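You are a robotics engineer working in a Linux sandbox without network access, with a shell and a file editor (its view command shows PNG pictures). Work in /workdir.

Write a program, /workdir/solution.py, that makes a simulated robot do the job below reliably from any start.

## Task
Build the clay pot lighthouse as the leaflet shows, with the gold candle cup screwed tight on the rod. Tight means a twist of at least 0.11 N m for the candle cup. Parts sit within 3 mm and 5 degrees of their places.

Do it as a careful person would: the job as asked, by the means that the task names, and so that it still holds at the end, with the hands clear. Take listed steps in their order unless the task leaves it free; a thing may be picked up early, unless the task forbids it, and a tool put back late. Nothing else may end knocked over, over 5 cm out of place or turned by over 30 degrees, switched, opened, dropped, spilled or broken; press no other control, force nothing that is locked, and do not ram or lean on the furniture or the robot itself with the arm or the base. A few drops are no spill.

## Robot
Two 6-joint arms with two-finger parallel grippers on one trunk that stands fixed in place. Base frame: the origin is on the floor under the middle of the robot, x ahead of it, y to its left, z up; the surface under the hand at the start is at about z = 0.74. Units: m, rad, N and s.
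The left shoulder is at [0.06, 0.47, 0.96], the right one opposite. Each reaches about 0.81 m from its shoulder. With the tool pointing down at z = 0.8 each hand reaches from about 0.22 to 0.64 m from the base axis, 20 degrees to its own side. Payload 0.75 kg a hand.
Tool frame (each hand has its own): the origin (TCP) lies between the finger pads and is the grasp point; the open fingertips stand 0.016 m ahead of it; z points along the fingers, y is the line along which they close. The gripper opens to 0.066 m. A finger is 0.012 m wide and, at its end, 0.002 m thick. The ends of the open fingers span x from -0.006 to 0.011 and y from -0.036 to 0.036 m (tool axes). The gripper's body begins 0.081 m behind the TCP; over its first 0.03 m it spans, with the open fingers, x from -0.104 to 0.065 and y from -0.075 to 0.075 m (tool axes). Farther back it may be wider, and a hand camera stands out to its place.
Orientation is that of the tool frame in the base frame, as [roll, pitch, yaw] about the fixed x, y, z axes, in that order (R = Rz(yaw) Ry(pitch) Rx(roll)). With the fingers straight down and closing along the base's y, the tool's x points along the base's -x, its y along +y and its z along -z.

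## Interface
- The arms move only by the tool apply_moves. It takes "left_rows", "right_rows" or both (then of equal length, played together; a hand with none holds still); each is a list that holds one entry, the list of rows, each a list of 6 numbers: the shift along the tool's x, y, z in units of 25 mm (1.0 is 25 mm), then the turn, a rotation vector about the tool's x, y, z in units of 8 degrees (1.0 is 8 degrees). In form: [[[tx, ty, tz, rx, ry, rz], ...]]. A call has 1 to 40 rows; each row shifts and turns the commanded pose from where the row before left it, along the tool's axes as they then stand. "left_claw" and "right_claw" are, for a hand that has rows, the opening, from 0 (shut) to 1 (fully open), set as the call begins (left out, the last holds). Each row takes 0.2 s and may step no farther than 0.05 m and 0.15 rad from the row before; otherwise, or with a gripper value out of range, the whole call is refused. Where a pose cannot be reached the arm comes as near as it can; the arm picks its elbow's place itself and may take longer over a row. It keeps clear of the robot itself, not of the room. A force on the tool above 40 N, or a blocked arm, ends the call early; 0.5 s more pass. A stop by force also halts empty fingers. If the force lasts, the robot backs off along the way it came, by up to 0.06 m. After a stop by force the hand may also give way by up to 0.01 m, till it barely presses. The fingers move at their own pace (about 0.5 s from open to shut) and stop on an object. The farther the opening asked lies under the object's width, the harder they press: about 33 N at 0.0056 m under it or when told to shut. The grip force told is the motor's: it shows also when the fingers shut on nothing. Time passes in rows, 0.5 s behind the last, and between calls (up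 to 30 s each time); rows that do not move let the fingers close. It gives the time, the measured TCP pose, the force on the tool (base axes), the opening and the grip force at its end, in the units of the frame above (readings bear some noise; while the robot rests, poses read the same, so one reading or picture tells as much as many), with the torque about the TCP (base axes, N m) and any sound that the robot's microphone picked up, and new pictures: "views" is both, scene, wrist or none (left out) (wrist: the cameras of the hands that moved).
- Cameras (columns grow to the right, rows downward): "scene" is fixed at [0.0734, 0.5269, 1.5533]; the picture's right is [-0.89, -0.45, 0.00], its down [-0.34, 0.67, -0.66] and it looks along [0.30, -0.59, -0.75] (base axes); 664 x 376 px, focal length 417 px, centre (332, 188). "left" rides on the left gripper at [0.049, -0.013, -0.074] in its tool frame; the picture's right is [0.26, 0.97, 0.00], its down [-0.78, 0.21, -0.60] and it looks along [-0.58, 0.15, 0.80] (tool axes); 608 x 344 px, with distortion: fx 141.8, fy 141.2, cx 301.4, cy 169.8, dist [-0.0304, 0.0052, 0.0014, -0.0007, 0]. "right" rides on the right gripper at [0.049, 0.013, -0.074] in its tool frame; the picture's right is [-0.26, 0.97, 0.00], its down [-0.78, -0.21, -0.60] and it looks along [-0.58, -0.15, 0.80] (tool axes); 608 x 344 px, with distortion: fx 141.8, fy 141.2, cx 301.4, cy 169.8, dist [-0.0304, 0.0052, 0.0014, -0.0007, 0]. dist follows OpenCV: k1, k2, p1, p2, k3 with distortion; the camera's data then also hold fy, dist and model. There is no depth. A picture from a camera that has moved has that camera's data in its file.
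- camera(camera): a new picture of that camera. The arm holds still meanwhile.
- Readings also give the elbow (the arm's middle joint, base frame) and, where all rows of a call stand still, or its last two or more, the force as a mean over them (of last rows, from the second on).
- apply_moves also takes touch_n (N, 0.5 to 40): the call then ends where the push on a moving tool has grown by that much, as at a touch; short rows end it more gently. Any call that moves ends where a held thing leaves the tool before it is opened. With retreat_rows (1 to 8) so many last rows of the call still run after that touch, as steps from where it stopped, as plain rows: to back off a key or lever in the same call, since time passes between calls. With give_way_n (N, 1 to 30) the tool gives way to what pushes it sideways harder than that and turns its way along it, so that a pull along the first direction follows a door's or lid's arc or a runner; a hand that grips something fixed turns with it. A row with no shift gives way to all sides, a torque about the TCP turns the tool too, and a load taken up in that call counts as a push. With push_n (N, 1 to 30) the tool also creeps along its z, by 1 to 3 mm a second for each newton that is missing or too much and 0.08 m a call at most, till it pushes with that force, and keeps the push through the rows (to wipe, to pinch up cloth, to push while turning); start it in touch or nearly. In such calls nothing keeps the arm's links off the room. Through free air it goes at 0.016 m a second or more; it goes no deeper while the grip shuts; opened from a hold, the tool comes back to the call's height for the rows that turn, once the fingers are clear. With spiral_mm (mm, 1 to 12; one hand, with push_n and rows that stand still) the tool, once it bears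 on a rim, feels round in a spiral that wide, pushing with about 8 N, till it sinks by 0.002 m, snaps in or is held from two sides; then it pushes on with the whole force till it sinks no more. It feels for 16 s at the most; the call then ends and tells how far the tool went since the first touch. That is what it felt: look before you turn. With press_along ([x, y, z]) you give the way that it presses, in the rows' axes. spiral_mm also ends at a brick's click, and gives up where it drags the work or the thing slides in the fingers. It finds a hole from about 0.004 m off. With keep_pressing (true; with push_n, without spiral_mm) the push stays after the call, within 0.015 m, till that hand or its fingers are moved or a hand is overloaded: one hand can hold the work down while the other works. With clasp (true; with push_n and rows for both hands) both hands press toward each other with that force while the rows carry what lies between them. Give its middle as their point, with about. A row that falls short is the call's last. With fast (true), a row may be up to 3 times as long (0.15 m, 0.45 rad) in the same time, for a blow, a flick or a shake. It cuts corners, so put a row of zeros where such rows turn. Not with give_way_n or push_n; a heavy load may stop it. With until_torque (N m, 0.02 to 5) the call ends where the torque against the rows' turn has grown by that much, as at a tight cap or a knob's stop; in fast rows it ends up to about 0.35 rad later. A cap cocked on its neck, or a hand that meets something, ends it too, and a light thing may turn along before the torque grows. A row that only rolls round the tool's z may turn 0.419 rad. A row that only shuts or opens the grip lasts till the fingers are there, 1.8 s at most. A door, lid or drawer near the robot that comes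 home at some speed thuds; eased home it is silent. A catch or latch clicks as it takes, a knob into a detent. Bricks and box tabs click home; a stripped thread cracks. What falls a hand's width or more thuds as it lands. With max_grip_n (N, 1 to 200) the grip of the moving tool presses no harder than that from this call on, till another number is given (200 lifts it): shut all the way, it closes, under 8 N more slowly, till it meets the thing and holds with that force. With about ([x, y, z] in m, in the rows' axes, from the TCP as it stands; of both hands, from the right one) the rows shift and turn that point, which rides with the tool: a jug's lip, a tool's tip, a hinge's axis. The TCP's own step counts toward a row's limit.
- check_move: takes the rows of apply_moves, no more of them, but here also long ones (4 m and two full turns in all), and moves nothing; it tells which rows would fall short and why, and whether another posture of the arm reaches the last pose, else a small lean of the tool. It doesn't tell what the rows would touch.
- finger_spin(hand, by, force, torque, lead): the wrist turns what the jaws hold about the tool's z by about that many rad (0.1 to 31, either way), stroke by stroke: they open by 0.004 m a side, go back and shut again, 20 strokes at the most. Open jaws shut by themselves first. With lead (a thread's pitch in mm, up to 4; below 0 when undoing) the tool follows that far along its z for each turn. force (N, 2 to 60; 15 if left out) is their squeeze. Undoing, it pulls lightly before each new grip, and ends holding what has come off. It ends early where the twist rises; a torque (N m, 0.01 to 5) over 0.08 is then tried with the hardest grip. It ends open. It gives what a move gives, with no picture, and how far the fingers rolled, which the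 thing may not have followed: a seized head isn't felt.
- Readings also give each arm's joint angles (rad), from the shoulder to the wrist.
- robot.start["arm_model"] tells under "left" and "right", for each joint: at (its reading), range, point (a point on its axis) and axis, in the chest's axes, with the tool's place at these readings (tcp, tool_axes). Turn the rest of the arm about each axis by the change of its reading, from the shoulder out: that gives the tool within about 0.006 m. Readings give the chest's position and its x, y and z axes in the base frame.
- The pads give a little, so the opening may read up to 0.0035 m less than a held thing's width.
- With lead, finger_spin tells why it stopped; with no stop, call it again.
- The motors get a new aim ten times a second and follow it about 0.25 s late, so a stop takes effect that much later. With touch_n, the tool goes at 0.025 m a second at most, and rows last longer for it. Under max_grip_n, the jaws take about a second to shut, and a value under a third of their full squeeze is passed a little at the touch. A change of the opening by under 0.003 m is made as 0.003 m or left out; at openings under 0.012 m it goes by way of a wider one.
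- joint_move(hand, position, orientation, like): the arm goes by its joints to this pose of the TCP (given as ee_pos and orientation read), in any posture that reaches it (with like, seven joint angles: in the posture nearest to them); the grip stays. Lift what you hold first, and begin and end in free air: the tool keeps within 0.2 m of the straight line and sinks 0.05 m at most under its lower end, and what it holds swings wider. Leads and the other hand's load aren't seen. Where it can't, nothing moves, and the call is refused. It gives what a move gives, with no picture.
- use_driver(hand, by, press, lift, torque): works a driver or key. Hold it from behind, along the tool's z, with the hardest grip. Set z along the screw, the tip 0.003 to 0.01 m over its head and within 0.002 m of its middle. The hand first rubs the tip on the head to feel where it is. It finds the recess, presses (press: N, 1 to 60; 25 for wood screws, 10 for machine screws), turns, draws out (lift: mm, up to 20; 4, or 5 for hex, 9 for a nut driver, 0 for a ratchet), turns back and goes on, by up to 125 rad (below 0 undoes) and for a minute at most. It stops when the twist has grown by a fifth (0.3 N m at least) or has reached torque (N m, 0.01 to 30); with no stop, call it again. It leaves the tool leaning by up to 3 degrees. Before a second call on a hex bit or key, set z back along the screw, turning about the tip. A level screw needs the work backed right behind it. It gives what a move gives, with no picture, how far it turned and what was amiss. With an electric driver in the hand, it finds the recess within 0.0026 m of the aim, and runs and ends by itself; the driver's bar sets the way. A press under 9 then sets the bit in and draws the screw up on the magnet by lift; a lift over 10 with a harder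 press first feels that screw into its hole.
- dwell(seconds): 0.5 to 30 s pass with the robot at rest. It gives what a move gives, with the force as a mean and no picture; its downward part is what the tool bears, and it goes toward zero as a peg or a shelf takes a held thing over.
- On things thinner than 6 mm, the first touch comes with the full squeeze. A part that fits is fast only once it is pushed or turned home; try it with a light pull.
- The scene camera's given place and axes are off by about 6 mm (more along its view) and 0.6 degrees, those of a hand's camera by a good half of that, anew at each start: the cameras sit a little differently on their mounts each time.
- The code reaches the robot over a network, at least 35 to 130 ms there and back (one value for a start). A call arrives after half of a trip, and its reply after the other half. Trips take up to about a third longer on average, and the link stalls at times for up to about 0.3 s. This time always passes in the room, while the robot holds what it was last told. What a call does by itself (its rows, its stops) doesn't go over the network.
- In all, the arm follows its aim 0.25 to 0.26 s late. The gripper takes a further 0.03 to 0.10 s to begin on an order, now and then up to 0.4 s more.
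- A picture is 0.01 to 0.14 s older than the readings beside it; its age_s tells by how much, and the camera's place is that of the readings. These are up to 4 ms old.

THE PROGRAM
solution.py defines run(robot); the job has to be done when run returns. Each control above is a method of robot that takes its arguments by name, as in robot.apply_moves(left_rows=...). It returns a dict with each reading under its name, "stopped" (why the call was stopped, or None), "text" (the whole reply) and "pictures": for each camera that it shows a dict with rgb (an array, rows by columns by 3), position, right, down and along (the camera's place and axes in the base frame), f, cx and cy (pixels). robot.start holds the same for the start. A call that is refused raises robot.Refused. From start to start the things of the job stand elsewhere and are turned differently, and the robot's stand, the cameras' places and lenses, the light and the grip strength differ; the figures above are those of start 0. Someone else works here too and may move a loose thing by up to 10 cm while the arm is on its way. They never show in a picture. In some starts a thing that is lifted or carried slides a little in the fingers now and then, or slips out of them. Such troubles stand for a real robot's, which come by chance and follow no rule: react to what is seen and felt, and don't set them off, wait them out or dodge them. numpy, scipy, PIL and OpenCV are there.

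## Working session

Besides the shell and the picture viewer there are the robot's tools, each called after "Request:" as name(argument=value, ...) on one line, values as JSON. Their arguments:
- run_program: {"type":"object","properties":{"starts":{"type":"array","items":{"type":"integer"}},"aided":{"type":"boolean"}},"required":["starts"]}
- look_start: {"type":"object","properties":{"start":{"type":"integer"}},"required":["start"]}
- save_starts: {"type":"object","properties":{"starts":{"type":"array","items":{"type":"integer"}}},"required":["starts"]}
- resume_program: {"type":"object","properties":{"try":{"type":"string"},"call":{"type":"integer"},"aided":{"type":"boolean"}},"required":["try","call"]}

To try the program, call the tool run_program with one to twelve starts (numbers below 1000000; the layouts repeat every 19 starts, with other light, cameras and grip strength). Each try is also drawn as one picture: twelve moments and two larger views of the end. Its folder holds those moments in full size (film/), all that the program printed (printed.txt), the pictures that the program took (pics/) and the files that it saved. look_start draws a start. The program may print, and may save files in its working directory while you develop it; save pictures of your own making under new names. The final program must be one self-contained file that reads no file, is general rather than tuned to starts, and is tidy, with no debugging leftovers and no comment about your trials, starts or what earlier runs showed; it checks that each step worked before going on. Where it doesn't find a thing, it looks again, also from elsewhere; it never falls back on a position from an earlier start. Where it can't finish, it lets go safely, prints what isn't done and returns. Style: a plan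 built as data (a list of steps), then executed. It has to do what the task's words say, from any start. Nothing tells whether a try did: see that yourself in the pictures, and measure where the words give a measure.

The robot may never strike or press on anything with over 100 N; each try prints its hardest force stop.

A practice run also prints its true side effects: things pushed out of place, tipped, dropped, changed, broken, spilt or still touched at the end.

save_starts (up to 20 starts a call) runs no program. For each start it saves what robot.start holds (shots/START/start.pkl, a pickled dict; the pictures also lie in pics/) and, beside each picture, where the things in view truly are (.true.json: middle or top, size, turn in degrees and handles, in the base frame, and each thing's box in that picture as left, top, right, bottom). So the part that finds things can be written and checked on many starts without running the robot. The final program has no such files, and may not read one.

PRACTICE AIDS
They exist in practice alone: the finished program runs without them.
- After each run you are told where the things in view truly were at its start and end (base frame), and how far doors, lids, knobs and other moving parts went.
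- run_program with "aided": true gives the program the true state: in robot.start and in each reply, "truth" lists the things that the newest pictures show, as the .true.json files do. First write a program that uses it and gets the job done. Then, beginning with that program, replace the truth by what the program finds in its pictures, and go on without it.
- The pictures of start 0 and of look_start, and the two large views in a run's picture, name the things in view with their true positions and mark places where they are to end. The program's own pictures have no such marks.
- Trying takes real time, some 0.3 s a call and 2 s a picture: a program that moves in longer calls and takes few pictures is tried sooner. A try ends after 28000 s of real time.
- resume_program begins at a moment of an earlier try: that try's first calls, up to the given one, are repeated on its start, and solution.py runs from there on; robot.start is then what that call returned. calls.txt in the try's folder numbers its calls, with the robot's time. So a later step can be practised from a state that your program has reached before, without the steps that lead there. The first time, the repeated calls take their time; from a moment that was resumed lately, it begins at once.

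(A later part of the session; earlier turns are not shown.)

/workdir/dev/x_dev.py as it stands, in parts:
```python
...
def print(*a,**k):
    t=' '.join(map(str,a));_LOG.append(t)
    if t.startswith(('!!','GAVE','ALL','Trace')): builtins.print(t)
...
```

```bash
cd /workdir && cat src/i_build.py
```

```text
# ---------------------------------------------------------------- doing the steps

@dataclass
class Fit:
    """Where a part goes, in mm: its mouth has to pass the gate on the part that guides it, and its foot
    comes to rest at the seat over the base's foot. Play is how far it can then be off the axis."""
    part: str
    guide: str
    gate: float
    mouth: float
    seat: float
    play: float
    threaded: bool = False


# For each round of looking about: how far ahead and how far to their own sides the left and right hands go.
STATIONS = [((0.31, 0.28), (0.31, 0.10)), ((0.42, 0.30), (0.42, 0.10)),
            ((0.42, 0.10), (0.42, 0.36)), ((0.31, 0.10), (0.31, 0.36))]
PECKS = [np.zeros(3)] * 2 + [r * MM * heading(a + r) for r in (0.9, 1.7) for a in np.array([0, 2, 4, 1, 3, 5]) * np.pi / 3]
CUP_TIGHT, TIGHT_TWIST, ROLL_RANGE = 151 * MM, 0.2, 2.7


class Builder:
    def __init__(self, robot):
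        self.driver = Driver(robot)
        self.arms = self.driver.arms
        self.world = World(self.arms)
        self.things = self.world.things
        self.first_pictures = robot.start["pictures"]

    # Looking

    def look(self, arms, things=None):
        """Follows things in new pictures of these hands. Gives those that were seen."""
        pictures, seen = self.driver.pictures(arms), set()
        self.views = {}
        for arm in arms:
            for thing in self.world.held(arm):
                self.world.loosen([thing], 0.1 * MM, 0.2 * DEG)
        for arm in arms:
            view = self.views[arm.name] = self.world.open_view(pictures[arm.name], arm)
            for thing in sorted(things or self.world.known(),
                                key=lambda t: (t.holder is not arm, angle(t.middle() - view.pose.p, view.pose.axis))):
                if track(self.world, view, thing):
                    seen.add(thing)
        return seen

    def visit(self, arm, ahead, aside):
        room = Room(self.world, arm)
        for height, lean in itertools.product((0.98, 1.03, 1.08), (ahead * 70 - 14, 22)):
            q = arm.solve(Pose(np.array([ahead, -aside * arm.sign, height]), tool_axes(0, lean * DEG)))
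            if q is not None and room.gap(q) > 0.03:
                return self.travel(arm, q)

    def survey(self):
        """Finds every thing whose place isn't known, looking again from elsewhere and for any posture."""
        for offset in (0, 0.05, -0.04):
            missing = [thing for thing in self.things.values() if thing.pose is None]
            if not missing:
                return
            shots = []
            for stations in STATIONS:
                for arm, (ahead, aside) in sorted(zip(self.arms, stations), key=lambda entry: -entry[1][1]):
                    self.visit(arm, ahead + offset / 2, aside + offset)
                pictures = self.driver.pictures(self.arms)
                shots += [(arm, pictures[arm.name], [(a.q, a.width) for a in self.arms]) for arm in self.arms]
            if self.world.board is None:
                for arm in self.arms:
                    calibrate_mount(arm, [self.first_pictures[arm.name]] + [shot[1] for shot in shots if shot[0] is arm])
            map_out(self.world, shots)
            for thing in missing:
                thing.upset |= thing.pose is None and offset != 0
        missing = [thing.name for thing in self.things.values() if thing.pose is None]
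        if missing:
            raise Halt("nowhere in sight: " + ", ".join(missing))

    def forget(self, thing, reason):
        thing.pose = thing.holder = None
        thing.built = False
        raise Halt(f"the {thing.name} {reason}")

    # Moving

    def travel(self, arm, goal, **options):
        q = arm.solve(goal) if isinstance(goal, Pose) else goal
        route = None if q is None else Room(self.world, arm).route(q)
        if route is None:
            raise Halt(f"the {arm.name} arm finds no way")
        self.driver.sweep(arm, route, 0.07 if self.world.held(arm) else 0.11, **options)

    def park(self, arm):
        pose = Pose(np.array([0.33, -0.36 * arm.sign, 1.02]), tool_axes(0, 8 * DEG))
        if length(arm.true_pose().p - pose.p) > 0.03:
            self.travel(arm, pose)

    def withdraw(self, arm):
        """Draws open fingers back from what stands between them."""
        pose = arm.true_pose()
        back = -pose.axis * 0.05
        for way in (back, back - 0.02 * heading(arm.bearing(pose.p)), back / 2):
            if arm.solve(pose.shifted(way)) is not None:
                return self.driver.glide(arm, pose.shifted(way), claw=FULL_OPENING, learn=False)

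    def close_in(self, arm, goal, sideways=0.7 * MM, upways=1.2 * MM):
        tip = [0, 0, 16 * MM]
        self.driver.glide(arm, goal, 0.006)
        self.driver.trim(arm, arm.true_pose()(tip), goal(tip), sideways, upways)

    # Taking up and setting down

    def approach(self, thing, way):
        """Brings the open hand over a thing. Tells whether it still lies as it did when the way was chosen."""
        arm, planned = way.arm, thing.pose
        self.park(self.world.other(arm))
        self.travel(arm, way.tool(pick_stands(thing, planned)[1]), claw=FULL_OPENING)
        seen = thing in self.look([arm])
        if not seen or thing.upset or self.world.on_edge(thing.shape, thing.middle()):
            seen = refind(self.world, self.views[arm.name], thing) or seen
        if not seen:
            self.forget(thing, "is not where it was")
        return self.still_suits(thing, way, planned)

    def still_suits(self, thing, way, planned):
        room = Room(self.world, way.arm, skip=[thing])
        return (length(thing.pose.p - planned.p) < 0.03 and angle(thing.pose.axis, planned.axis) < 12 * DEG
                and np.isfinite(comfort(room, [way.tool(thing.pose)], FULL_OPENING)))

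    def pick(self, thing, way):
        """Takes a thing up. Tells whether it did; if not, the thing needs another way."""
        if not self.approach(thing, way):
            return False
        arm, grip, planned = way.arm, GRIPS[thing.name], thing.pose
        for rise in (headroom(thing, planned) + 0.012, 0):
            before = thing.pose
            self.close_in(arm, way.tool(thing.pose).shifted(rise * UP), upways=(3 if rise else 1.2) * MM)
            seen = self.look([arm], None if rise else [thing])
            if thing.missed or not self.still_suits(thing, way, planned) or not rise and length(thing.pose.p - before.p) > 5 * MM:
                self.withdraw(arm)
                return False
        tip = [0, 0, 16 * MM]
        self.driver.trim(arm, arm.true_pose()(tip), way.tool(thing.pose)(tip), 0.7 * MM, 1.5 * MM)
        self.driver.claw(arm, 0, max_grip_n=grip.force)
        if abs(arm.width - grip.width * MM) > 5 * MM:
            raise Halt(f"the fingers missed the {thing.name}")
        self.world.put(thing, thing.pose, spread(1.5 * MM, 3 * DEG), arm)
        self.driver.glide(arm, way.tool(pick_stands(thing, thing.where())[1]), 0.008, learn=False)
        self.check_hold(thing)
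        return True

    def check_hold(self, thing, arms=(), things=None):
        """Looks at a held thing and halts if it has left the fingers."""
        arm = thing.holder
        seen = self.look([arm, *arms], things)
        if arm.width < (GRIPS[thing.name].width - 5) * MM * 0.7:
            thing.upset = True
            self.forget(thing, "slipped out of the fingers")
        return seen

    def carrying(self, thing, foot, azimuth):
        """The pose of the tool at which its load stands upright on that point."""
        return Way(0, thing.holder, grasp_in_hand(thing), azimuth).tool(upright(foot))

    def placing(self, thing, stands):
        way = Planner(self.world, thing).place(thing.holder, grasp_in_hand(thing), stands)
        if not np.isfinite(way.score):
            raise Halt(f"the {thing.name} cannot be set down as it is held")
        return way.azimuth

    def lower(self, thing, foot, azimuth):
        """Lowers a held thing straight down till it stands on a point, or goes no farther."""
        arm = thing.holder
        while thing.point(0)[2] > foot[2] + 0.016:
            height = thing.point(0)[2]
            self.driver.glide(arm, self.carrying(thing, np.r_[foot[:2], max(height - 0.03, foot[2] + 0.01)], azimuth),
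                              0.004, learn=False)
            if thing.point(0)[2] > height - 1 * MM:
                break
        for press in (0, 2, 4, 6):
            self.driver.glide(arm, self.carrying(thing, np.r_[foot[:2], max(thing.point(0)[2] - 0.016, foot[2]) - press * MM],
                                                 azimuth), 0.002, learn=False)
            if thing.point(0)[2] < foot[2] + 0.8 * MM:
                break

    def release(self, thing):
        arm, pose = thing.holder, thing.where()
        self.driver.relax(arm)
        self.driver.claw(arm, arm.width + RELEASE)
        self.world.put(thing, pose, spread(2 * MM, 2 * DEG))

    def set_down(self, thing, spot):
        arm = thing.holder
        stands = pick_stands(thing, upright(spot))
        azimuth = self.placing(thing, stands)
        self.travel(arm, self.carrying(thing, stands[1].p, azimuth))
        self.check_hold(thing)
        room = Room(self.world, arm)
        if room.gaps(arm.solve(self.carrying(thing, spot, azimuth)), arm.width)[0] < 3 * MM:
            raise Halt("something is in the way")
        self.driver.glide(arm, self.carrying(thing, spot + 0.014 * UP, azimuth), 0.008)
        self.check_hold(thing)
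        self.lower(thing, spot - 1 * MM * UP, azimuth)
        self.release(thing)
        self.world.lay(thing, upright(spot), 2.5 * MM)
        thing.upset = False
        self.withdraw(arm)
        if thing not in self.look([arm]):
            thing.upset = True
            self.forget(thing, "does not stand where it was set down")

    def put_aside(self, thing, stands=None, upright_only=False, shunned=()):
        """Moves a thing to a free spot on the board."""
        planner = Planner(self.world, thing)
        picks = [Way(2, thing.holder, grasp_in_hand(thing))] if thing.holder else planner.picks(thing.pose)
        _, pick, spot = planner.relay(picks, stands, upright_only, shunned)
        if pick is None:
            _, pick, spot = planner.relay(picks, shunned=shunned)
        if pick is None:
            raise Halt(f"the {thing.name} cannot be moved")
        if thing.holder or self.pick(thing, pick):
            self.set_down(thing, spot)

    def fetch(self, thing, stands, upright_only=False):
        """Ends with the thing in a hand that can take it through the stands, if need be by way of a free spot."""
        for _ in range(8):
            planner = Planner(self.world, thing)
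            if thing.holder:
                grasp = grasp_in_hand(thing)
                true_enough = angle(grasp.axis, -UP) < 3 * DEG and length(grasp([0, 0, 16 * MM])[:2]) < 2 * MM
                if np.isfinite(planner.place(thing.holder, grasp, stands()).score) and (true_enough or not upright_only):
                    return
            elif not upright_only or angle(thing.pose.axis, UP) < 8 * DEG:
                score, pick = planner.transfer(planner.picks(thing.pose, upright_only), stands())
                if score > 0.9:
                    self.pick(thing, pick)
                    continue
            self.put_aside(thing, stands(), upright_only)
        raise Halt(f"the {thing.name} could not be taken up")

    # The steps

    def site(self):
        """Puts the base where a hand can turn the cup from straight above."""
        world, base = self.world, self.world.base
        for _ in range(8):
            if not base.holder and min(distances(base.pose.p, arm.shoulder) for arm in self.arms) < UPRIGHT_REACH:
                return
            site = choose_site(world)
            crowd = [thing for thing, lack in crowding(world, site).items() if lack > 0]
            if crowd and not base.holder:
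                self.put_aside(crowd[0], shunned=[site])
            else:
                self.fetch(base, lambda: pick_stands(base, upright(site)))
                self.set_down(base, site)
        raise Halt("the base finds no place")

    def top(self):
        return max(thing.point(thing.shape.height)[2] for thing in self.world.tower())

    def watch(self, arm, target, postures=()):
        """Brings a hand's camera beside the tower, once it has seen where the tower stands."""
        for _ in range(2):
            self.look([arm])
            before = self.world.base.pose.p
            self.travel(arm, lookout(self.world, arm, target(), postures))
            if not self.look([arm]) & set(self.world.tower()):
                raise Halt("the tower is not in sight")
            if length(self.world.base.pose.p - before) < 0.015:
                return

    def mount(self, fit):
        world, thing, guide = self.world, self.things[fit.part], self.things[fit.guide]
        if thing.built:
            return

        def stands():
            return [upright(world.base.point(fit.seat * MM)), upright(np.r_[world.base.pose.p[:2], self.top() + 0.028])]

        self.fetch(thing, stands, fit.threaded)
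        arm, watcher = thing.holder, world.other(thing.holder)
        azimuth = self.placing(thing, stands())
        postures = [arm.solve(self.carrying(thing, stand.p, azimuth)) for stand in stands()]
        postures += [np.r_[postures[0][:5], roll] for roll in np.linspace(-3, 3, 13) if fit.threaded]
        self.watch(watcher, lambda: guide.point((fit.gate - fit.mouth / 2) * MM), postures + [arm.q])
        self.travel(arm, self.carrying(thing, stands()[1].p, azimuth))
        self.check_hold(thing, [watcher])
        self.enter(thing, fit, azimuth)
        if fit.threaded:
            self.start_thread(thing)
        else:
            self.lower(thing, self.aim_point(fit, fit.seat * MM), azimuth)
        self.release(thing)
        self.withdraw(arm)
        self.check_seat(fit)

    def aim_point(self, fit, height):
        """The point at a height on which a part is aimed: on its guide's axis, or near it toward the rod's."""
        on_rod, on_guide = self.world.base.point(height), self.things[fit.guide].point(fit.gate * MM)
        return np.r_[on_guide[:2] + (on_rod - on_guide)[:2] * (0.7 if fit.guide == "tube" else 0), on_rod[2]]

    def enter(self, thing, fit, azimuth):
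        """Gets the mouth of a held part past its gate: aims by both cameras, dips, and aims anew where it is blocked."""
        arm, driver, world = thing.holder, self.driver, self.world
        near = [thing] + world.tower()

        def gate():
            return self.aim_point(fit, self.things[fit.guide].point(fit.gate * MM)[2] - world.base.pose.p[2])

        def mouth():
            return thing.point(fit.mouth * MM)

        def fall():
            way = arm.point_jacobian(mouth())[:, 1]
            return way / -way[2]

        depth = min(5 * MM, 0.55 * (gate()[2] - world.base.point((fit.seat + fit.mouth) * MM)[2]))
        for hover in (0.02, 0.008):
            if mouth()[2] > gate()[2] + hover + 3 * MM:
                driver.glide(arm, self.carrying(thing, gate() + (hover - fit.mouth * MM) * UP, azimuth), 0.005)
                if hover > 0.01:
                    self.check_hold(thing, [world.other(arm)], near)
        for peck in PECKS:
            driver.relax(arm, [0, 2, 3, 4, 5])
            for _ in range(4):
                self.check_hold(thing, [world.other(arm)], near)
                height = mouth()[2] - gate()[2]
                goal = gate() + peck - fall() * (height if 2.5 * MM < height < 9 * MM else 5.5 * MM)
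                if length(goal - mouth()) < 0.4 * MM:
                    break
                driver.trim(arm, mouth(), goal, 0.3 * MM, 2 * MM)
            if self.dip(arm, mouth, gate()[2] - depth):
                self.check_hold(thing, [world.other(arm)], near)
                if mouth()[2] < gate()[2] - depth + 1 * MM:
                    return
            driver.trim(arm, mouth(), mouth() - fall() * (gate()[2] + 5.5 * MM - mouth()[2]), 2 * MM, 2 * MM)
            world.loosen(world.tower(), np.array([1, 1, 0]) * MM)
        raise Halt(f"the {thing.name} does not go onto the {fit.guide}")

    def dip(self, arm, point, height):
        """Lowers the hand by its shoulder alone till a point is under a height. Tells whether it got there."""
        rate = -arm.point_jacobian(point())[2, 1]
        command = arm.command()
        command[1] = max(command[1], arm.q[1] + arm.lag(arm.q, np.ones(6))[1])
        while point()[2] > height:
            ahead = (command[1] - arm.q[1] - arm.lag(arm.q, np.ones(6))[1]) * rate
            if ahead > 7 * MM:
                return False
            start, command = command, command + np.eye(6)[1] * np.clip(point()[2] - height + 1 * MM, 2 * MM, 4 * MM) / rate
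            self.driver.play(arm, np.linspace(start, command, 3))
        return True

    def start_thread(self, cup):
        self.driver.roll(cup.holder, -ROLL_RANGE)
        self.driver.roll(cup.holder, ROLL_RANGE)

    def check_seat(self, fit):
        """Looks whether a part sits at its place, and counts it to the tower if so."""
        world, thing = self.world, self.things[fit.part]
        world.loosen(world.tower(), np.array([1.5, 1.5, 0]) * MM)
        for part in world.tower()[1:]:
            world.loosen([part], np.array([0.3, 0.3, 0.1]) * MM, 0.2 * DEG)
        world.put(thing, upright(world.base.point(fit.seat * MM)), spread(3 * MM, 4 * DEG))
        thing.built = True
        seen = self.look(self.arms, world.tower())
        off = thing.pose.p - world.base.point(fit.seat * MM)
        tilt = angle(thing.pose.axis, world.base.pose.axis)
        print(f"{thing.name}: {length(off[:2]) / MM:.1f} mm off the axis, {off[2] / MM:+.1f} mm high, {tilt / DEG:.1f} degrees")
        if thing not in seen:
            thing.upset = True
            self.forget(thing, "is not on the tower")
        if length(off) > 2.8 * MM or tilt > 4.5 * DEG:
            thing.built = False
            raise Halt(f"the {thing.name} does not sit at its place")
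        if not fit.threaded:
            world.tie(thing, fit.seat * MM, fit.play * MM)

    def centre_on(self, arm, cup):
        """Brings the open hand's own axis onto that of the cup."""
        for _ in range(4):
            self.look([arm], self.world.tower())
            goal, tip = cup.point(GRIPS["cup"].tip * MM + 1 * MM), arm.flange()([0, 0, 16 * MM])
            if length((goal - tip)[:2]) < 0.6 * MM and abs((goal - tip)[2]) < 3 * MM:
                return
            self.driver.trim(arm, tip, goal, 0.4 * MM, 2.5 * MM)

    def screw(self):
        world, driver, cup = self.world, self.driver, self.things["cup"]
        arm = min(self.arms, key=lambda arm: distances(cup.pose.p, arm.shoulder))
        way = Way(0, arm, grasp_of(cup, 0), arm.bearing(cup.pose.p))
        driver.glide(arm, way.tool(upright(cup.pose.p + 0.02 * UP)))
        self.look([arm], world.tower())
        self.close_in(arm, way.tool(upright(cup.pose.p)))
        for _ in range(14):
            driver.relax(arm)
            driver.roll(arm, -ROLL_RANGE)
            self.centre_on(arm, cup)
            driver.relax(arm)
            driver.claw(arm, 0, max_grip_n=10)
            command = arm.command()
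            command[1] += 0.015
            driver.play(arm, [command])
            try:
                driver.roll(arm, ROLL_RANGE, until_torque=0.1)
            except Stop as stop:
                print(stop)
                driver.resume(arm, np.r_[command[:5], arm.q[5]])
                return
            driver.relax(arm)
            driver.claw(arm, FULL_OPENING)
            world.loosen([cup], np.array([0.2, 0.2, 1]) * MM, 0.3 * DEG)
            world.loosen(world.tower(), np.array([1.5, 1.5, 0]) * MM)

    def recover(self, halt):
        """Gets both hands into free air after a step has halted."""
        if isinstance(halt, Stop):
            self.driver.resume(halt.arm)
        for arm in self.arms:
            for thing in self.world.held(arm):
                if arm.width < (GRIPS[thing.name].width - 5) * MM * 0.7 or "left" in str(halt):
                    thing.pose = thing.holder = None
                    thing.upset = True
            if not self.world.held(arm):
                self.driver.claw(arm, FULL_OPENING)
                if Room(self.world, arm).gap(arm.q) < 0.02:
                    self.withdraw(arm)
        self.survey()
```

```bash
cd /workdir && cat dev/x_dev.py dev/x_common.py dev/mk.sh dev/state.py tmp/opt.py; cat dev/cmds.py; ls runs
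```

```text
# ======== development wrapper
import base64, zlib, traceback, sys, builtins
_LOG=[]
def print(*a,**k):
    t=' '.join(map(str,a));_LOG.append(t)
    if t.startswith(('!!','GAVE','ALL','Trace')): builtins.print(t)
_Builder=Builder
def short(v): return '['+' '.join('%.1f'%x for x in v)+']'
class DevBuilder(_Builder):
    rec=[]
    def n(s): return len(s.driver.robot.log)-1
    def look(s,arms,things=None):
        global track
        notes=[];real=track
        def spy(w,v,t):
            sg=[];acc=w.accept
            def a2(v,t,g):
                ok=acc(v,t,g);sg.append(('+' if ok else '-')+('%.2f/%.0f'%(g.support,getattr(g,'surprise',0)) if g else ''));return ok
            w.accept=a2
            try: r=real(w,v,t)
            finally: del w.accept
            if sg: notes.append(f'{v.arm.name[0]}:{t.name[:3]}'+''.join(sg))
            return r
        track=spy
        try: seen=_Builder.look(s,arms,things)
        finally: track=real
        W=s.world;T=s.driver.robot.T
        print(f'   look {s.n()} {sys._getframe(1).f_code.co_name}',' '.join(notes))
        for t in W.known():
            if t.holder and t.name in T:
                d=(t.middle()-W.base.middle())*1e3 if W.base.pose else np.zeros(3);tr=(np.array(T[t.name]['centre'])-T['base']['centre'])*1e3
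                print(f'      {t.name} vs base est {short(d)} true {short(tr)} tilt {angle(t.where().axis,UP)/DEG:.1f}/{T[t.name]["tilt"]} inhand {short(t.pose.p*1e3)} {short(t.pose.axis*57.3)} w {t.holder.width}')
        for name,v in s.views.items():
            s.rec.append((s.n(),name,'',(v.pose.p,v.pose.R),{t.name:(W.seen_pose(v,t).p,t.where().R) for t in W.known()},np.packbits(v.mask)))
        return seen
    def pick(s,t,way):
        print(f'  pick {t.name} {way.arm.name} lean {angle(way.grasp.axis,-UP)/DEG:.0f} turn {(way.azimuth-way.arm.bearing(t.pose.p))/DEG:.0f} score {way.score:.2f} @{s.n()}');return _Builder.pick(s,t,way)
    def set_down(s,t,spot):
        print(f'  set_down {t.name} {spot} @{s.n()}');return _Builder.set_down(s,t,spot)
    def dip(s,arm,point,h):
        p0=point();r=_Builder.dip(s,arm,point,h);print(f'   dip {r} moved {short((point()-p0)*1e3)} left {(point()[2]-h)*1e3:.1f} @{s.n()}');return r
    def release(s,t):
        print(f'   release {t.name} foot {(t.point(0)[2]-BOARD_TOP)*1e3:.1f} true',s.driver.robot.T.get(t.name,{}).get('foot_top_z'),f'@{s.n()}');return _Builder.release(s,t)
    def report(s):
        T=s.driver.robot.T
        print('  truth',' '.join(f"{n}{short((np.array(T[n]['centre'])-T['base']['centre'])[:2]*1e3)}z{(T[n]['foot_top_z'][0]-.749)*1e3:.0f}t{T[n]['tilt']}" for n,t in s.things.items() if n in T and t.built),'| err',' '.join(f"{n[:3]}{length(t.middle()-T[n]['centre'])*1e3:.0f}" if t.pose else n+':none' for n,t in s.things.items() if n in T))
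    def dump(s):
        W=s.world;P=lambda p:None if p is None else (p.p,p.R)
        return dict(cov=W.cov,board=P(W.board),arms=[(a.flaws,P(a.mount),P(a.aim),a.learnt,a.shoulder) for a in s.arms],things={n:(P(t.pose),t.holder and t.holder.name,t.built,t.upset) for n,t in s.things.items()},T=s.driver.robot.T)
def restore(robot,st):
    start=dict(robot.start);pic=dict(position=[0,0,0],right=[1,0,0],down=[0,1,0],along=[0,0,1])
    start['pictures']={'left':pic,'right':pic};start['arm_model']={n:{'point':[0,a[4]-np.array(start['chest position'])]} for n,a in zip(('left','right'),st['arms'])}
    robot.start=start;b=DevBuilder(robot);W=b.world;P=lambda p:None if p is None else Pose(*p);W.cov=st['cov'];W.board=P(st['board']);robot.T.update(st['T'])
    for a,(f,m,aim,l,_) in zip(b.arms,st['arms']): a.flaws,a.mount,a.aim,a.learnt=f,P(m),P(aim),l
    for n,(p,h,bu,u) in st['things'].items():
        t=W.things[n];t.pose,t.built,t.upset=P(p),bu,u;t.holder=next((a for a in b.arms if a.name==h),None)
    return b
def run(robot):
    spy=Spy(robot);first=0;states={}
    if 'STATE' in globals():
        first,st=pickle.loads(zlib.decompress(base64.b64decode(STATE)));b=restore(spy,st)
    else: b=DevBuilder(spy)
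    try:
        for number,(title,action,*arguments) in enumerate(PLAN):
            if number<first: continue
            if number>globals().get('LAST',99): break
            print(f'== {number} {title} @{b.n()} t={spy.log[-1][2]["clock"]}');states[number]=(b.n(),pickle.dumps(b.dump()));halt=None
            for _ in range(globals().get('TRIES',ATTEMPTS)):
                try:
                    if halt: b.recover(halt)
                    getattr(b,action.__name__)(*arguments);break
                except Halt as e:
                    halt=e;print(f'!! {title}: {e} @{b.n()}')
            else: print('GAVE UP');break
            b.report()
        else: print('ALL DONE')
        states[number+1 if number==len(PLAN)-1 else number]=(b.n(),pickle.dumps(b.dump()))
    except Exception: print(traceback.format_exc())
    finally:
        open('dev.txt','w').write('\n'.join(_LOG)+'\n');spy.save();pickle.dump(b.rec,open('views.pkl','wb'));pickle.dump(states,open('states.pkl','wb'))


# ======== development helpers
import pickle, time
np.set_printoptions(precision=3,suppress=True,linewidth=220)
SHORT={'lighthouse base':'base','large red pot':'red','medium white pot':'white','small blue pot':'blue','gallery saucer':'saucer','battery candle':'candle','lantern tube':'tube','lighthouse roof':'roof','candle cup':'cup','lighthouse project board':'board','lighthouse leaflet':'leaf'}
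class Spy:
    def __init__(s,robot):
        s.r=robot;s.start=robot.start;s.Refused=robot.Refused;s.log=[('start',{},robot.start)];s.T={};s.note(robot.start)
    def note(s,r):
        for t in r.get('truth',[]) or []:
            if t['name'] in SHORT: s.T[SHORT[t['name']]]=t
    def __getattr__(s,k):
        def f(**kw):
            r=getattr(s.r,k)(**kw);s.log.append((k,kw,dict(r)));s.note(r)
            x={a:b for a,b in r.items() if not any(w in a for w in('_ee_pos','orientation','contact_force','moment','width','grasp_force','joint','elbow','chest','truth','pictures','text','clock','mean force','taken','stops so far')) and b}
            if x: print('   #',len(s.log)-1,k,x)
            return r
        return f
    def save(s): pickle.dump(s.log,open('log.pkl','wb'))
def overlay(world,view,k=3,names=None):
    im=cv2.resize(view.raw[:,:,::-1].astype('u1'),None,fx=k,fy=k,interpolation=cv2.INTER_CUBIC)
    cs,_=cv2.findContours(cv2.resize(view.mask,None,fx=k,fy=k,interpolation=cv2.INTER_NEAREST),cv2.RETR_LIST,cv2.CHAIN_APPROX_SIMPLE);cv2.drawContours(im,cs,-1,(255,255,0),1)
    for t in world.known():
        if names and t.name not in names: continue
        if angle(t.middle()-view.pose.p,view.pose.axis)>75*DEG: continue
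        P,T,S=visible_outline(view,t.shape,world.seen_pose(view,t),world.blockers(view,t))
        for p,s in zip((view.project(P)+.5)*k-.5,S): cv2.circle(im,(int(round(p[0])),int(round(p[1]))),1 if k>2 else 0,(255,0,255) if s else (0,255,0),-1)
    return im
#!/bin/bash
# usage: mk.sh extra files -> solution.py
cd /workdir; cat src/*.py "$@" > solution.py; python3 -m py_compile solution.py && wc -l solution.py
# state.py run step -> tmp/state.py ; prints the call to resume at
import sys,pickle,base64,zlib
S=pickle.load(open(f'/workdir/runs/{sys.argv[1]}/states.pkl','rb'));n,st=S[int(sys.argv[2])]
open('/workdir/tmp/state.py','w').write('\nSTATE=%r\n'%base64.b64encode(zlib.compress(pickle.dumps((int(sys.argv[2]),pickle.loads(st))))));print('call',n)
LAST=6;TRIES=3
exec(open('/workdir/dev/load.py').read())
def commands(run,aims=None):
    """per call: index, arm, kwargs, q before, q after, command before, list of row commands, dt"""
    L=pickle.load(open(f'/workdir/runs/{run}/log.pkl','rb'))
    st=dict(L[0][2])
    if aims:
        pic=dict(position=[0,0,0],right=[1,0,0],down=[0,1,0],along=[0,0,1]);st['pictures']={'left':pic,'right':pic};st['arm_model']={'left':{'point':[0,[0.06,0.47,0]]},'right':{'point':[0,[0.06,-0.47,0]]}}
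    arms=[Arm(n,st) for n in('left','right')]
    if aims:
        for a,x in zip(arms,aims): a.aim=Pose(*x[2])
    out=[];t=st['clock']
    for i,(k,kw,r) in enumerate(L[1:],1):
        for a in arms:
            q0=a.q;c0=a.command();cs=[]
            if k=='joint_move' and kw['hand']==a.name: a.aim=Pose(np.array(kw['position']),Rotation.from_euler('xyz',kw['orientation']).as_matrix())
            for row in kw.get(a.name+'_rows',[[]])[0]:
                a.aim=a.aim@Pose(np.array(row[:3])*.025,rot(np.array(row[3:])*8*DEG));cs.append(a.command())
            a.take(r)
            if r.get('stopped') and cs: a.aim=read_pose(r,a.name)
            if cs: out.append(dict(i=i,arm=a,kw=kw,q0=q0,q1=a.q,c0=c0,cs=np.array(cs),c1=a.command(),dt=r['clock']-t,w=a.width,r=r))
        t=r['clock']
    return out
f=lambda v:' '.join('%5.1f'%x for x in np.asarray(v)*1e3)
if __name__=='__main__':
    import sys
    for d in commands(sys.argv[1]):
        if int(sys.argv[2])<=d['i']<=int(sys.argv[3]) and (len(sys.argv)<5 or d['arm'].name[0]==sys.argv[4]):
            a=d['arm'];print('%3d %s n%2d'%(d['i'],a.name[0],len(d['cs'])),'dc',f((d['c1']-d['c0'])[:5]),'| dq',f((d['q1']-d['q0'])[:5]),'| lead-droop',f((d['c1']-d['q1']-a.lag(d['q1'],np.zeros(6)))[:5]),'| dp',f(a.forward(d['q1']).p-a.forward(d['q0']).p))
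002_start1
003_start0
004_start2
005_start2
007_start2
008_start2
009_start2
010_start2
011_start2
012_start2
013_start2
014_start0
014_start1
014_start10
014_start11
014_start2
014_start3
014_start4
014_start5
014_start6
014_start7
014_start8
014_start9
015_start12
015_start13
015_start14
015_start15
015_start16
015_start17
015_start18
016_start0
016_start2
016_start7
```

```bash
cd /workdir && cat dev/mock.py; ls runs/016_start0; cat runs/016_start0/printed.txt | tail -50; tail -60 runs/016_start0/dev.txt
```

```text
# runs solution.py against a perfect blind robot: only to catch coding errors
import sys,os,pickle,copy
os.makedirs('/workdir/tmp/mock',exist_ok=True);os.chdir('/workdir/tmp/mock')
exec(compile(open('/workdir/solution.py').read(),'solution.py','exec'))
k=int(sys.argv[1]);import glob
L=pickle.load(open(sorted(glob.glob(f'/workdir/runs/01[45]_start{k}/log.pkl'))[-1],'rb'))
TT={}
for _,_,r in L[::-1]:
    for t in r.get('truth',[]) or []:
        if t['name'] in SHORT: TT[SHORT[t['name']]]=t
class Mock:
    Refused=ValueError
    def __init__(s):
        s.start=L[0][2];s.P={n:read_pose(s.start,n) for n in('left','right')};s.w={'left':.066,'right':.066}
    def reply(s):
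        r=dict(s.start)
        for n in s.P: r[n+'_ee_pos']=s.P[n].p;r[n+'_orientation']=Rotation.from_matrix(s.P[n].R).as_euler('xyz');r[n+'_width']=s.w[n]
        del r['arm_model'];r['stopped']=None;r['truth']=[]
        return r
    def apply_moves(s,**k):
        for n in s.P:
            for row in k.get(n+'_rows',[[]])[0]:
                s.P[n]=s.P[n]@Pose(np.array(row[:3])*.025,rot(np.array(row[3:])*8*DEG))
            if n+'_claw' in k: s.w[n]=k[n+'_claw']*.066 or GRIPS[CUR[0]].width*MM
        return s.reply()
    def __getattr__(s,k): return lambda **kw:s.reply()
CUR=['cup']
Arm.lag=lambda s,q,w:np.zeros(6)
def track(w,v,t): return True
def refind(*a): return True
def calibrate_mount(*a): pass
def map_out(W,shots):
    b=TT['board'];W.board=Pose(np.array([*b['centre'][:2],BOARD_TOP]),rot_z((b['yaw']+90)*DEG))
    for n,t in W.things.items():
        c=np.array(TT[n]['centre']);ti=TT[n]['tilt']*DEG;ax=np.cos(ti)*UP+np.sin(ti)*W.ground(c)[2]
        if t.pose is None: W.put(t,upright(c-ax*t.shape.height/2,ax) if ti else upright([*c[:2],TT[n]['foot_top_z'][0]]),spread(1*MM,1*DEG))
_p=_Builder.pick
def pick(s,t,w): CUR[0]=t.name;return _p(s,t,w)
_Builder.pick=pick
Spy.save=lambda s:None
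run(Mock())
builtins.print(open('dev.txt').read())
calls.txt
dev.txt
film
film.png
log.pkl
pics
printed.txt
solution.py
states.pkl
views.pkl
!! set up the base: stopped in row 6 (right hand): the force on the tool passed its limit at 40 N (the readings are from after the stop); the commanded pose is now the measured one @35
   # 405 apply_moves {'stops so far': '1, the hardest at 40 N'}
   # 406 apply_moves {'stops so far': '1, the hardest at 40 N'}
   # 407 apply_moves {'stops so far': '1, the hardest at 40 N'}
   # 408 apply_moves {'stops so far': '1, the hardest at 40 N'}
   # 409 apply_moves {'stops so far': '1, the hardest at 40 N'}
   # 410 apply_moves {'stops so far': '1, the hardest at 40 N'}
   # 411 apply_moves {'stops so far': '1, the hardest at 40 N'}
   look 411 pick r:cup+0.88/7 r:roo+0.91/19
   # 412 apply_moves {'stops so far': '1, the hardest at 40 N'}
   # 413 apply_moves {'stops so far': '1, the hardest at 40 N'}
   # 414 apply_moves {'stops so far': '1, the hardest at 40 N'}
   # 415 apply_moves {'stops so far': '1, the hardest at 40 N'}
   look 415 pick r:cup+0.89/11
   # 416 apply_moves {'stops so far': '1, the hardest at 40 N'}
   # 417 apply_moves {'stops so far': '1, the hardest at 40 N'}
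   # 418 apply_moves {'stops so far': '1, the hardest at 40 N'}
   # 419 apply_moves {'stops so far': '1, the hardest at 40 N'}
   # 420 apply_moves {'stops so far': '1, the hardest at 40 N'}
   look 420 check_hold r:cup+0.88/3 r:roo+0.94/0 r:can+0.89/1 r:tub+0.98/0
      cup vs base est [130.8 3.9 4.5] true [131.0 2.0 3.0] tilt 1.4/0 inhand [1.3 -0.2 29.5] [1.3 0.5 -57.3] w 0.0427
   # 421 apply_moves {'stops so far': '1, the hardest at 40 N'}
   look 421 watch l:tub+0.95/1
      cup vs base est [130.9 4.0 5.0] true [131.0 2.0 3.0] tilt 1.4/0 inhand [1.3 -0.2 29.5] [1.3 0.5 -57.3] w 0.0427
   # 422 apply_moves {'stops so far': '1, the hardest at 40 N'}
   # 423 apply_moves {'stops so far': '1, the hardest at 40 N'}
   look 423 watch l:blu+0.98/0 l:sau+0.95/1 l:whi+0.94/2 l:cup- l:bas+0.98/4 l:red+1.00/1 l:can+0.96/0 l:tub+0.96/5
      cup vs base est [131.3 4.3 7.0] true [131.0 3.0 5.0] tilt 1.7/0 inhand [1.3 -0.2 29.5] [1.3 0.5 -57.3] w 0.0427
   # 424 apply_moves {'stops so far': '1, the hardest at 40 N'}
   # 425 apply_moves {'stops so far': '1, the hardest at 40 N'}
   look 425 check_hold r:cup+1.00/1 r:sau+0.93/2 r:can- r:whi+1.00/1 r:bas+0.99/3 r:red+0.97/1 r:roo+1.00/5 l:blu+0.98/0 l:sau+0.91/1 l:whi+0.98/0 l:bas+0.97/4 l:cup+0.96/2 l:red+1.00/0 l:can+0.98/2 l:tub+0.96/4
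      cup vs base est [-2.1 1.4 119.9] true [-3.0 0.0 119.0] tilt 0.8/1 inhand [1.6 -0.1 29.4] [0.9 0.2 -57.3] w 0.0427
   # 426 apply_moves {'stops so far': '1, the hardest at 40 N'}
   # 427 apply_moves {'stops so far': '1, the hardest at 40 N'}
   look 427 check_hold r:cup+1.00/0 r:sau+0.84/0 r:whi+1.00/0 r:bas+0.98/1 r:red+0.93/1 l:blu+1.00/0 l:sau+0.91/1 l:whi+0.98/0 l:bas+0.98/3 l:cup+0.94/1 l:red+1.00/0
      cup vs base est [-0.5 0.6 113.1] true [-1.0 -1.0 113.0] tilt 0.1/1 inhand [1.7 -0.1 29.2] [0.8 0.3 -57.3] w 0.0427
   # 428 apply_moves {'stops so far': '1, the hardest at 40 N'}
   # 429 apply_moves {'stops so far': '1, the hardest at 40 N'}
   # 430 apply_moves {'stops so far': '1, the hardest at 40 N'}
   look 430 check_hold r:cup+0.95/0 r:sau+0.95/1 r:blu+1.00/3 r:whi+0.94/0 r:bas+0.98/2 r:red+0.90/0 l:blu+1.00/0 l:sau+0.92/0 l:whi+0.96/0 l:bas+0.97/2 l:cup+1.00/1 l:red+1.00/0
      cup vs base est [-0.6 -0.7 96.4] true [-1.0 -2.0 96.0] tilt 0.4/1 inhand [1.8 -0.0 29.1] [0.7 0.2 -57.3] w 0.0427
   # 431 apply_moves {'stops so far': '1, the hardest at 40 N'}
   # 432 apply_moves {'stops so far': '1, the hardest at 40 N'}
   look 432 check_hold r:cup+0.94/0 r:sau+0.90/0 r:blu+1.00/0 r:whi+0.95/0 r:bas+0.93/0 r:red+0.98/0 l:blu+1.00/0 l:sau+0.92/1 l:whi+0.94/0 l:cup+0.97/1 l:bas+0.96/1 l:red+1.00/0
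      cup vs base est [0.3 0.4 95.4] true [0.0 0.0 95.0] tilt 0.2/0 inhand [1.8 0.0 29.0] [0.7 0.0 -57.3] w 0.0427
   # 433 apply_moves {'stops so far': '1, the hardest at 40 N'}
   # 434 apply_moves {'stops so far': '1, the hardest at 40 N'}
   dip True moved [-0.3 -0.3 -6.3] left -0.9 @434
   # 435 apply_moves {'stops so far': '1, the hardest at 40 N'}
   look 435 check_hold r:cup+0.86/1 r:sau+0.90/8 r:blu+1.00/3 r:whi+0.97/2 r:bas+0.96/4 r:red+0.95/0 l:blu+0.98/1 l:sau+0.89/0 l:whi+0.98/1 l:cup+1.00/1 l:bas+0.98/2 l:red+1.00/0
      cup vs base est [-0.1 0.5 89.0] true [0.0 0.0 88.0] tilt 0.5/0 inhand [1.7 0.1 29.0] [1.0 -0.1 -57.3] w 0.0427
   # 436 apply_moves {'stops so far': '1, the hardest at 40 N'}
   # 437 apply_moves {'stops so far': '1, the hardest at 40 N'}
   release cup foot 154.2 true [0.906, 0.93] @437
   # 438 apply_moves {'stops so far': '1, the hardest at 40 N'}
   # 439 apply_moves {'stops so far': '1, the hardest at 40 N'}
   # 440 apply_moves {'stops so far': '1, the hardest at 40 N'}
   # 441 apply_moves {'stops so far': '1, the hardest at 40 N'}
   look 441 check_seat l:blu+1.00/1 l:sau+0.91/1 l:whi+0.98/1 l:cup+1.00/1 l:bas+0.93/1 l:red+1.00/6 r:cup+0.81/4 r:sau+0.82/3 r:blu- r:whi+1.00/8 r:bas+0.82/25 r:red+0.93/11
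cup: 1.0 mm off the axis, -1.0 mm high, 2.6 degrees
  truth red[0.0 1.0]z20t0 white[0.0 1.0]z68t0 blue[0.0 0.0]z108t0 saucer[0.0 0.0]z148t0 cup[0.0 0.0]z157t0 | err bas3 red3 whi2 blu3 sau4 cup3 can2 tub3 roo3
```

View /workdir/runs/016_start0/film.png

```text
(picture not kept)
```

```bash
cd /workdir && cat dev/load.py; grep -v "stops so far" runs/016_start0/dev.txt | cut -c1-200 | grep -v "^   look\|vs base" | head -80; python3 - <<'E'
import pickle
L=pickle.load(open('runs/016_start0/log.pkl','rb'))
for i in (434,436,437,438,439): print(i,L[i][0],{k:(v if 'rows' not in k else len(v[0])) for k,v in L[i][1].items()}); print(L[i][2]['text'][:900])
print(L[441][2]['truth'])
E
```

```text
import glob
for f in sorted(glob.glob('/workdir/src/*.py'))+['/workdir/dev/x_common.py']: exec(compile(open(f).read(),f,'exec'))
== 0 find the parts @0 t=0.0
  truth  | err bas4 red4 whi6 blu5 sau8 cup4 can3 tub3 roo5
== 1 set up the base @12 t=20.9
  pick base right lean 25 turn 0 score 1.90 @12
  set_down base [ 0.418 -0.089  0.749] @34
!! set up the base: stopped in row 6 (right hand): the force on the tool passed its limit at 40 N (the readings are from after the stop); the commanded pose is now the measured one @35
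  set_down base [ 0.354 -0.106  0.749] @37
   release base foot -0.2 true [0.749, 0.91] @43
  truth  | err bas2 red3 whi6 blu4 sau8 cup4 can2 tub2 roo5
== 2 put on the red pot @47 t=77.1
  pick red left lean 30 turn 50 score 1.59 @47
   dip False moved [0.9 -1.7 0.4] left 7.9 @104
   dip False moved [0.3 -1.3 -6.9] left 6.6 @114
   dip True moved [-0.5 1.1 -13.8] left -1.6 @143
   release red foot 21.0 true [0.769, 0.825] @150
red: 0.4 mm off the axis, +1.0 mm high, 0.8 degrees
  truth red[1.0 -1.0]z20t0 | err bas3 red3 whi7 blu5 sau8 cup4 can3 tub2 roo5
== 3 put on the white pot @154 t=197.1
  pick white right lean 15 turn 90 score 1.75 @154
   dip True moved [-1.2 -1.4 -11.6] left -1.9 @186
   release white foot 68.4 true [0.817, 0.865] @191
white: 1.7 mm off the axis, +0.5 mm high, 0.5 degrees
  truth red[1.0 -1.0]z20t0 white[1.0 1.0]z68t0 | err bas3 red3 whi3 blu4 sau6 cup4 can2 tub2 roo4
== 4 put on the blue pot @195 t=261.2
  pick blue left lean 25 turn -30 score 1.76 @195
   dip True moved [0.2 0.5 -8.7] left -0.2 @252
   release blue foot 111.7 true [0.859, 0.902] @257
blue: 0.5 mm off the axis, +0.3 mm high, 1.0 degrees
  truth red[0.0 -1.0]z20t0 white[0.0 -1.0]z68t0 blue[-1.0 -1.0]z108t0 | err bas2 red3 whi3 blu3 sau6 cup4 can2 tub2 roo4
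== 5 put on the saucer @261 t=346.6
  pick saucer right lean 10 turn 0 score 1.87 @261
   dip True moved [-1.6 -0.7 -12.4] left -3.0 @302
   release saucer foot 148.4 true [0.897, 0.909] @305
saucer: 1.5 mm off the axis, +1.3 mm high, 0.6 degrees
  truth red[0.0 -1.0]z20t0 white[0.0 -1.0]z68t0 blue[-1.0 -1.0]z108t0 saucer[-1.0 0.0]z148t0 | err bas2 red2 whi2 blu3 sau2 cup4 can2 tub2 roo4
== 6 start the cup on the rod @309 t=409.4
  pick cup left lean 36 turn 115 score 1.49 @309
  set_down cup [ 0.483 -0.062  0.749] @331
   release cup foot 0.1 true [0.749, 0.773] @340
  pick cup right lean 0 turn 0 score 1.34 @344
  set_down cup [ 0.483 -0.102  0.749] @363
   release cup foot -0.3 true [0.749, 0.772] @371
  pick cup right lean 0 turn 0 score 1.57 @375
  set_down cup [ 0.483 -0.102  0.749] @392
   release cup foot -0.3 true [0.749, 0.772] @398
  pick cup right lean 0 turn 0 score 1.59 @402
   dip True moved [-0.3 -0.3 -6.3] left -0.9 @434
   release cup foot 154.2 true [0.906, 0.93] @437
cup: 1.0 mm off the axis, -1.0 mm high, 2.6 degrees
  truth red[0.0 1.0]z20t0 white[0.0 1.0]z68t0 blue[0.0 0.0]z108t0 saucer[0.0 0.0]z148t0 cup[0.0 0.0]z157t0 | err bas3 red3 whi2 blu3 sau4 cup3 can2 tub3 roo3
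434 apply_moves {'right_rows': 3}
clock: 590.1
left_ee_pos: [0.2591, 0.0118, 0.9066]
left_orientation: [-3.084, 0.726, 2.405]
left_contact_force: [-0.3, 1.8, 1.5]
left_moment: [0.05, -0.01, 0.06]
left_width: 0.0657
left_grasp_force: 0.0
left_joint angles: [1.278, 0.264, 0.0, 1.944, -0.873, 0.391, 1.248]
left_elbow: [0.0992, 0.3401, 1.234]
right_ee_pos: [0.3557, -0.1064, 0.9369]
right_orientation: [-3.11, -0.042, -2.164]
right_contact_force: [-4.8, -4.0, 2.3]
right_moment: [-0.1, -0.16, -0.03]
right_width: 0.0427
right_grasp_force: 10.0
right_joint angles: [0.902, 0.45, 0.0, 1.349, -0.035, 1.382, -0.07]
right_elbow: [0.174, -0.325, 1.2041]
right joints allow a turn about the tool's z of: [3.142, -2.967]
chest position: [-0.0002, 0.0001, 0.9601]
chest axes: [[1.0, 0.0, 0.0001], [0.0, 1.0, 0.0], [-0.0001, 0.0, 1.0]]
stops so far: 1, the hardest at 40 N
436 apply_moves {'right_rows': 19}
clock: 595.4
left_ee_pos: [0.2589, 0.0116, 0.9063]
left_orientation: [-3.084, 0.726, 2.405]
left_contact_force: [0.3, 1.9, 1.3]
left_moment: [0.06, -0.02, 0.05]
left_width: 0.0657
left_grasp_force: 0.0
left_joint angles: [1.278, 0.264, 0.0, 1.944, -0.873, 0.391, 1.248]
left_elbow: [0.0992, 0.3401, 1.234]
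right_ee_pos: [0.358, -0.1076, 0.9355]
right_orientation: [3.089, 0.021, 0.445]
right_contact_force: [-1.4, -1.8, 1.9]
right_moment: [-0.05, -0.14, -0.29]
right_width: 0.0425
right_grasp_force: 9.6
right_joint angles: [0.899, 0.454, 0.0, 1.347, -0.038, 1.381, -2.681]
right_elbow: [0.1748, -0.3249, 1.2041]
right joints allow a turn about the tool's z of: [5.76, -0.349]
chest position: [-0.0001, 0.0001, 0.9601]
chest axes: [[1.0, 0.0, 0.0], [0.0, 1.0, 0.0], [0.0, 0.0, 1.0]]
stops so far: 1, the hardest at 40 N
437 apply_moves {'right_rows': 39}
clock: 604.2
left_ee_pos: [0.2589, 0.0113, 0.9057]
left_orientation: [-3.084, 0.726, 2.403]
left_contact_force: [-0.4, 0.4, 1.4]
left_moment: [0.03, 0.02, 0.02]
left_width: 0.0657
left_grasp_force: 0.1
left_joint angles: [1.278, 0.265, 0.0, 1.944, -0.873, 0.391, 1.248]
left_elbow: [0.0992, 0.3401, 1.234]
right_ee_pos: [0.3579, -0.1084, 0.9333]
right_orientation: [3.131, 0.059, 1.351]
right_contact_force: [1.6, 1.0, 5.6]
right_moment: [-0.03, 0.18, 0.04]
right_width: 0.0421
right_grasp_force: 10.0
right_joint angles: [0.897, 0.459, 0.0, 1.346, -0.035, 1.384, 2.693]
right_elbow: [0.1759, -0.3238, 1.2021]
right joints allow a turn about the tool's z of: [0.349, -5.76]
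chest position: [-0.0002, 0.0, 0.9601]
chest axes: [[1.0, 0.0, 0.0001], [0.0, 1.0, 0.0001], [-0.0001, -0.0001, 1.0]]
stops so far: 1, the hardest at 40 N
438 apply_moves {'right_rows': 1}
clock: 605.0
left_ee_pos: [0.2589, 0.0113, 0.9057]
left_orientation: [-3.084, 0.726, 2.403]
left_contact_force: [-0.5, 0.6, 0.6]
left_moment: [0.01, -0.01, 0.07]
left_width: 0.0657
left_grasp_force: 0.1
left_joint angles: [1.278, 0.265, 0.0, 1.944, -0.873, 0.391, 1.248]
left_elbow: [0.0992, 0.3401, 1.234]
right_ee_pos: [0.3575, -0.1089, 0.9332]
right_orientation: [3.133, 0.063, 1.351]
right_contact_force: [-1.9, -1.5, -7.9]
right_moment: [0.2, -0.16, 0.0]
right_width: 0.0421
right_grasp_force: 9.9
right_joint angles: [0.897, 0.459, 0.0, 1.346, -0.035, 1.388, 2.693]
right_elbow: [0.1759, -0.3238, 1.2021]
right joints allow a turn about the tool's z of: [0.349, -5.76]
chest position: [0.0, 0.0001, 0.9601]
chest axes: [[1.0, 0.0, -0.0001], [0.0, 1.0, 0.0], [0.0001, 0.0, 1.0]]
stops so far: 1, the hardest at 40 N
439 apply_moves {'right_rows': 5, 'right_claw': 0.8803030303030303}
clock: 606.5
left_ee_pos: [0.2588, 0.0113, 0.9056]
left_orientation: [-3.084, 0.724, 2.403]
left_contact_force: [-0.4, 1.7, 0.7]
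left_mean force: [-0.09, 1.16, 1.12]
left_moment: [0.01, -0.04, 0.01]
left_width: 0.0657
left_grasp_force: 0.0
left_joint angles: [1.278, 0.265, 0.0, 1.944, -0.873, 0.391, 1.248]
left_elbow: [0.0992, 0.339, 1.2339]
right_ee_pos: [0.3573, -0.1086, 0.9335]
right_orientation: [3.134, 0.061, 1.351]
right_contact_force: [-0.1, -0.9, -0.7]
right_mean force: [-0.99, -1.0, -1.58]
right_moment: [-0.07, 0.01, -0.03]
right_width: 0.0581
right_grasp_force: 0.0
right_joint angles: [0.897, 0.459, 0.0, 1.346, -0.033, 1.388, 2.693]
right_elbow: [0.1759, -0.3238, 1.2021]
right joints allow a turn about the tool's z of: [0.349, -5.76]
chest position: [-0.0001, 0.0001, 0.9601]
chest axes: [[1.0, 0.0, 0.0], [0.0, 1.0, 0.0], [0.0, 0.0, 1.0]]
stops so far: 1, the hardest at 40 N
[{'name': 'lighthouse base', 'centre': [0.355, -0.109, 0.83], 'size': [0.12, 0.12, 0.162], 'yaw': 73.0, 'tilt': 0, 'foot_top_z': [0.749, 0.91]}, {'name': 'large red pot', 'centre': [0.355, -0.108, 0.797], 'size': [0.065, 0.063, 0.056], 'yaw': -70.0, 'tilt': 0, 'foot_top_z': [0.769, 0.825]}, {'name': 'medium white pot', 'centre': [0.355, -0.108, 0.841], 'size': [0.058, 0.057, 0.048], 'yaw': -42.0, 'tilt': 0, 'foot_top_z': [0.817, 0.865]}, {'name': 'small blue pot', 'centre': [0.355, -0.109, 0.877], 'size': [0.051, 0.05, 0.04], 'yaw': 40.0, 'tilt': 0, 'foot_top_z': [0.857, 0.897]}, {'name': 'gallery saucer', 'centre': [0.355, -0.109, 0.903], 'size': [0.06, 0.06, 0.012], 'yaw': -167.0, 'tilt': 0, 'foot_top_z': [0.897, 0.909]}, {'name': 'battery candle', 'centre': [0.361, -0.005, 0.765], 'size': [0.038, 0.038, 0.033], 'yaw': 52.0, 'tilt': 0, 'foot_top_z': [0.749, 0.782]}, {'name': 'lantern tube', 'centre': [0.361, 0.087, 0.779], 'size': [0.051, 0.051, 0.061], 'yaw': 3.0, 'tilt': 0, 'foot_top_z': [0.749, 0.81]}, {'name': 'lighthouse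 roof', 'centre': [0.443, -0.208, 0.77], 'size': [0.06, 0.06, 0.042], 'yaw': 10.0, 'tilt': 0, 'foot_top_z': [0.749, 0.791]}, {'name': 'candle cup', 'centre': [0.355, -0.109, 0.918], 'size': [0.043, 0.043, 0.023], 'yaw': -119.0, 'tilt': 0, 'foot_top_z': [0.906, 0.929]}, {'name': 'lighthouse project board', 'centre': [0.56, -0.008, 0.744], 'size': [0.52, 0.56, 0.009], 'yaw': -90.0, 'tilt': 0, 'foot_top_z': [0.74, 0.749]}, {'name': 'lighthouse leaflet', 'centre': [0.734, -0.008, 0.882], 'size': [0.42, 0.193, 0.265], 'yaw': -90.0, 'tilt': 0, 'foot_top_z': [0.749, 1.014]}]
```

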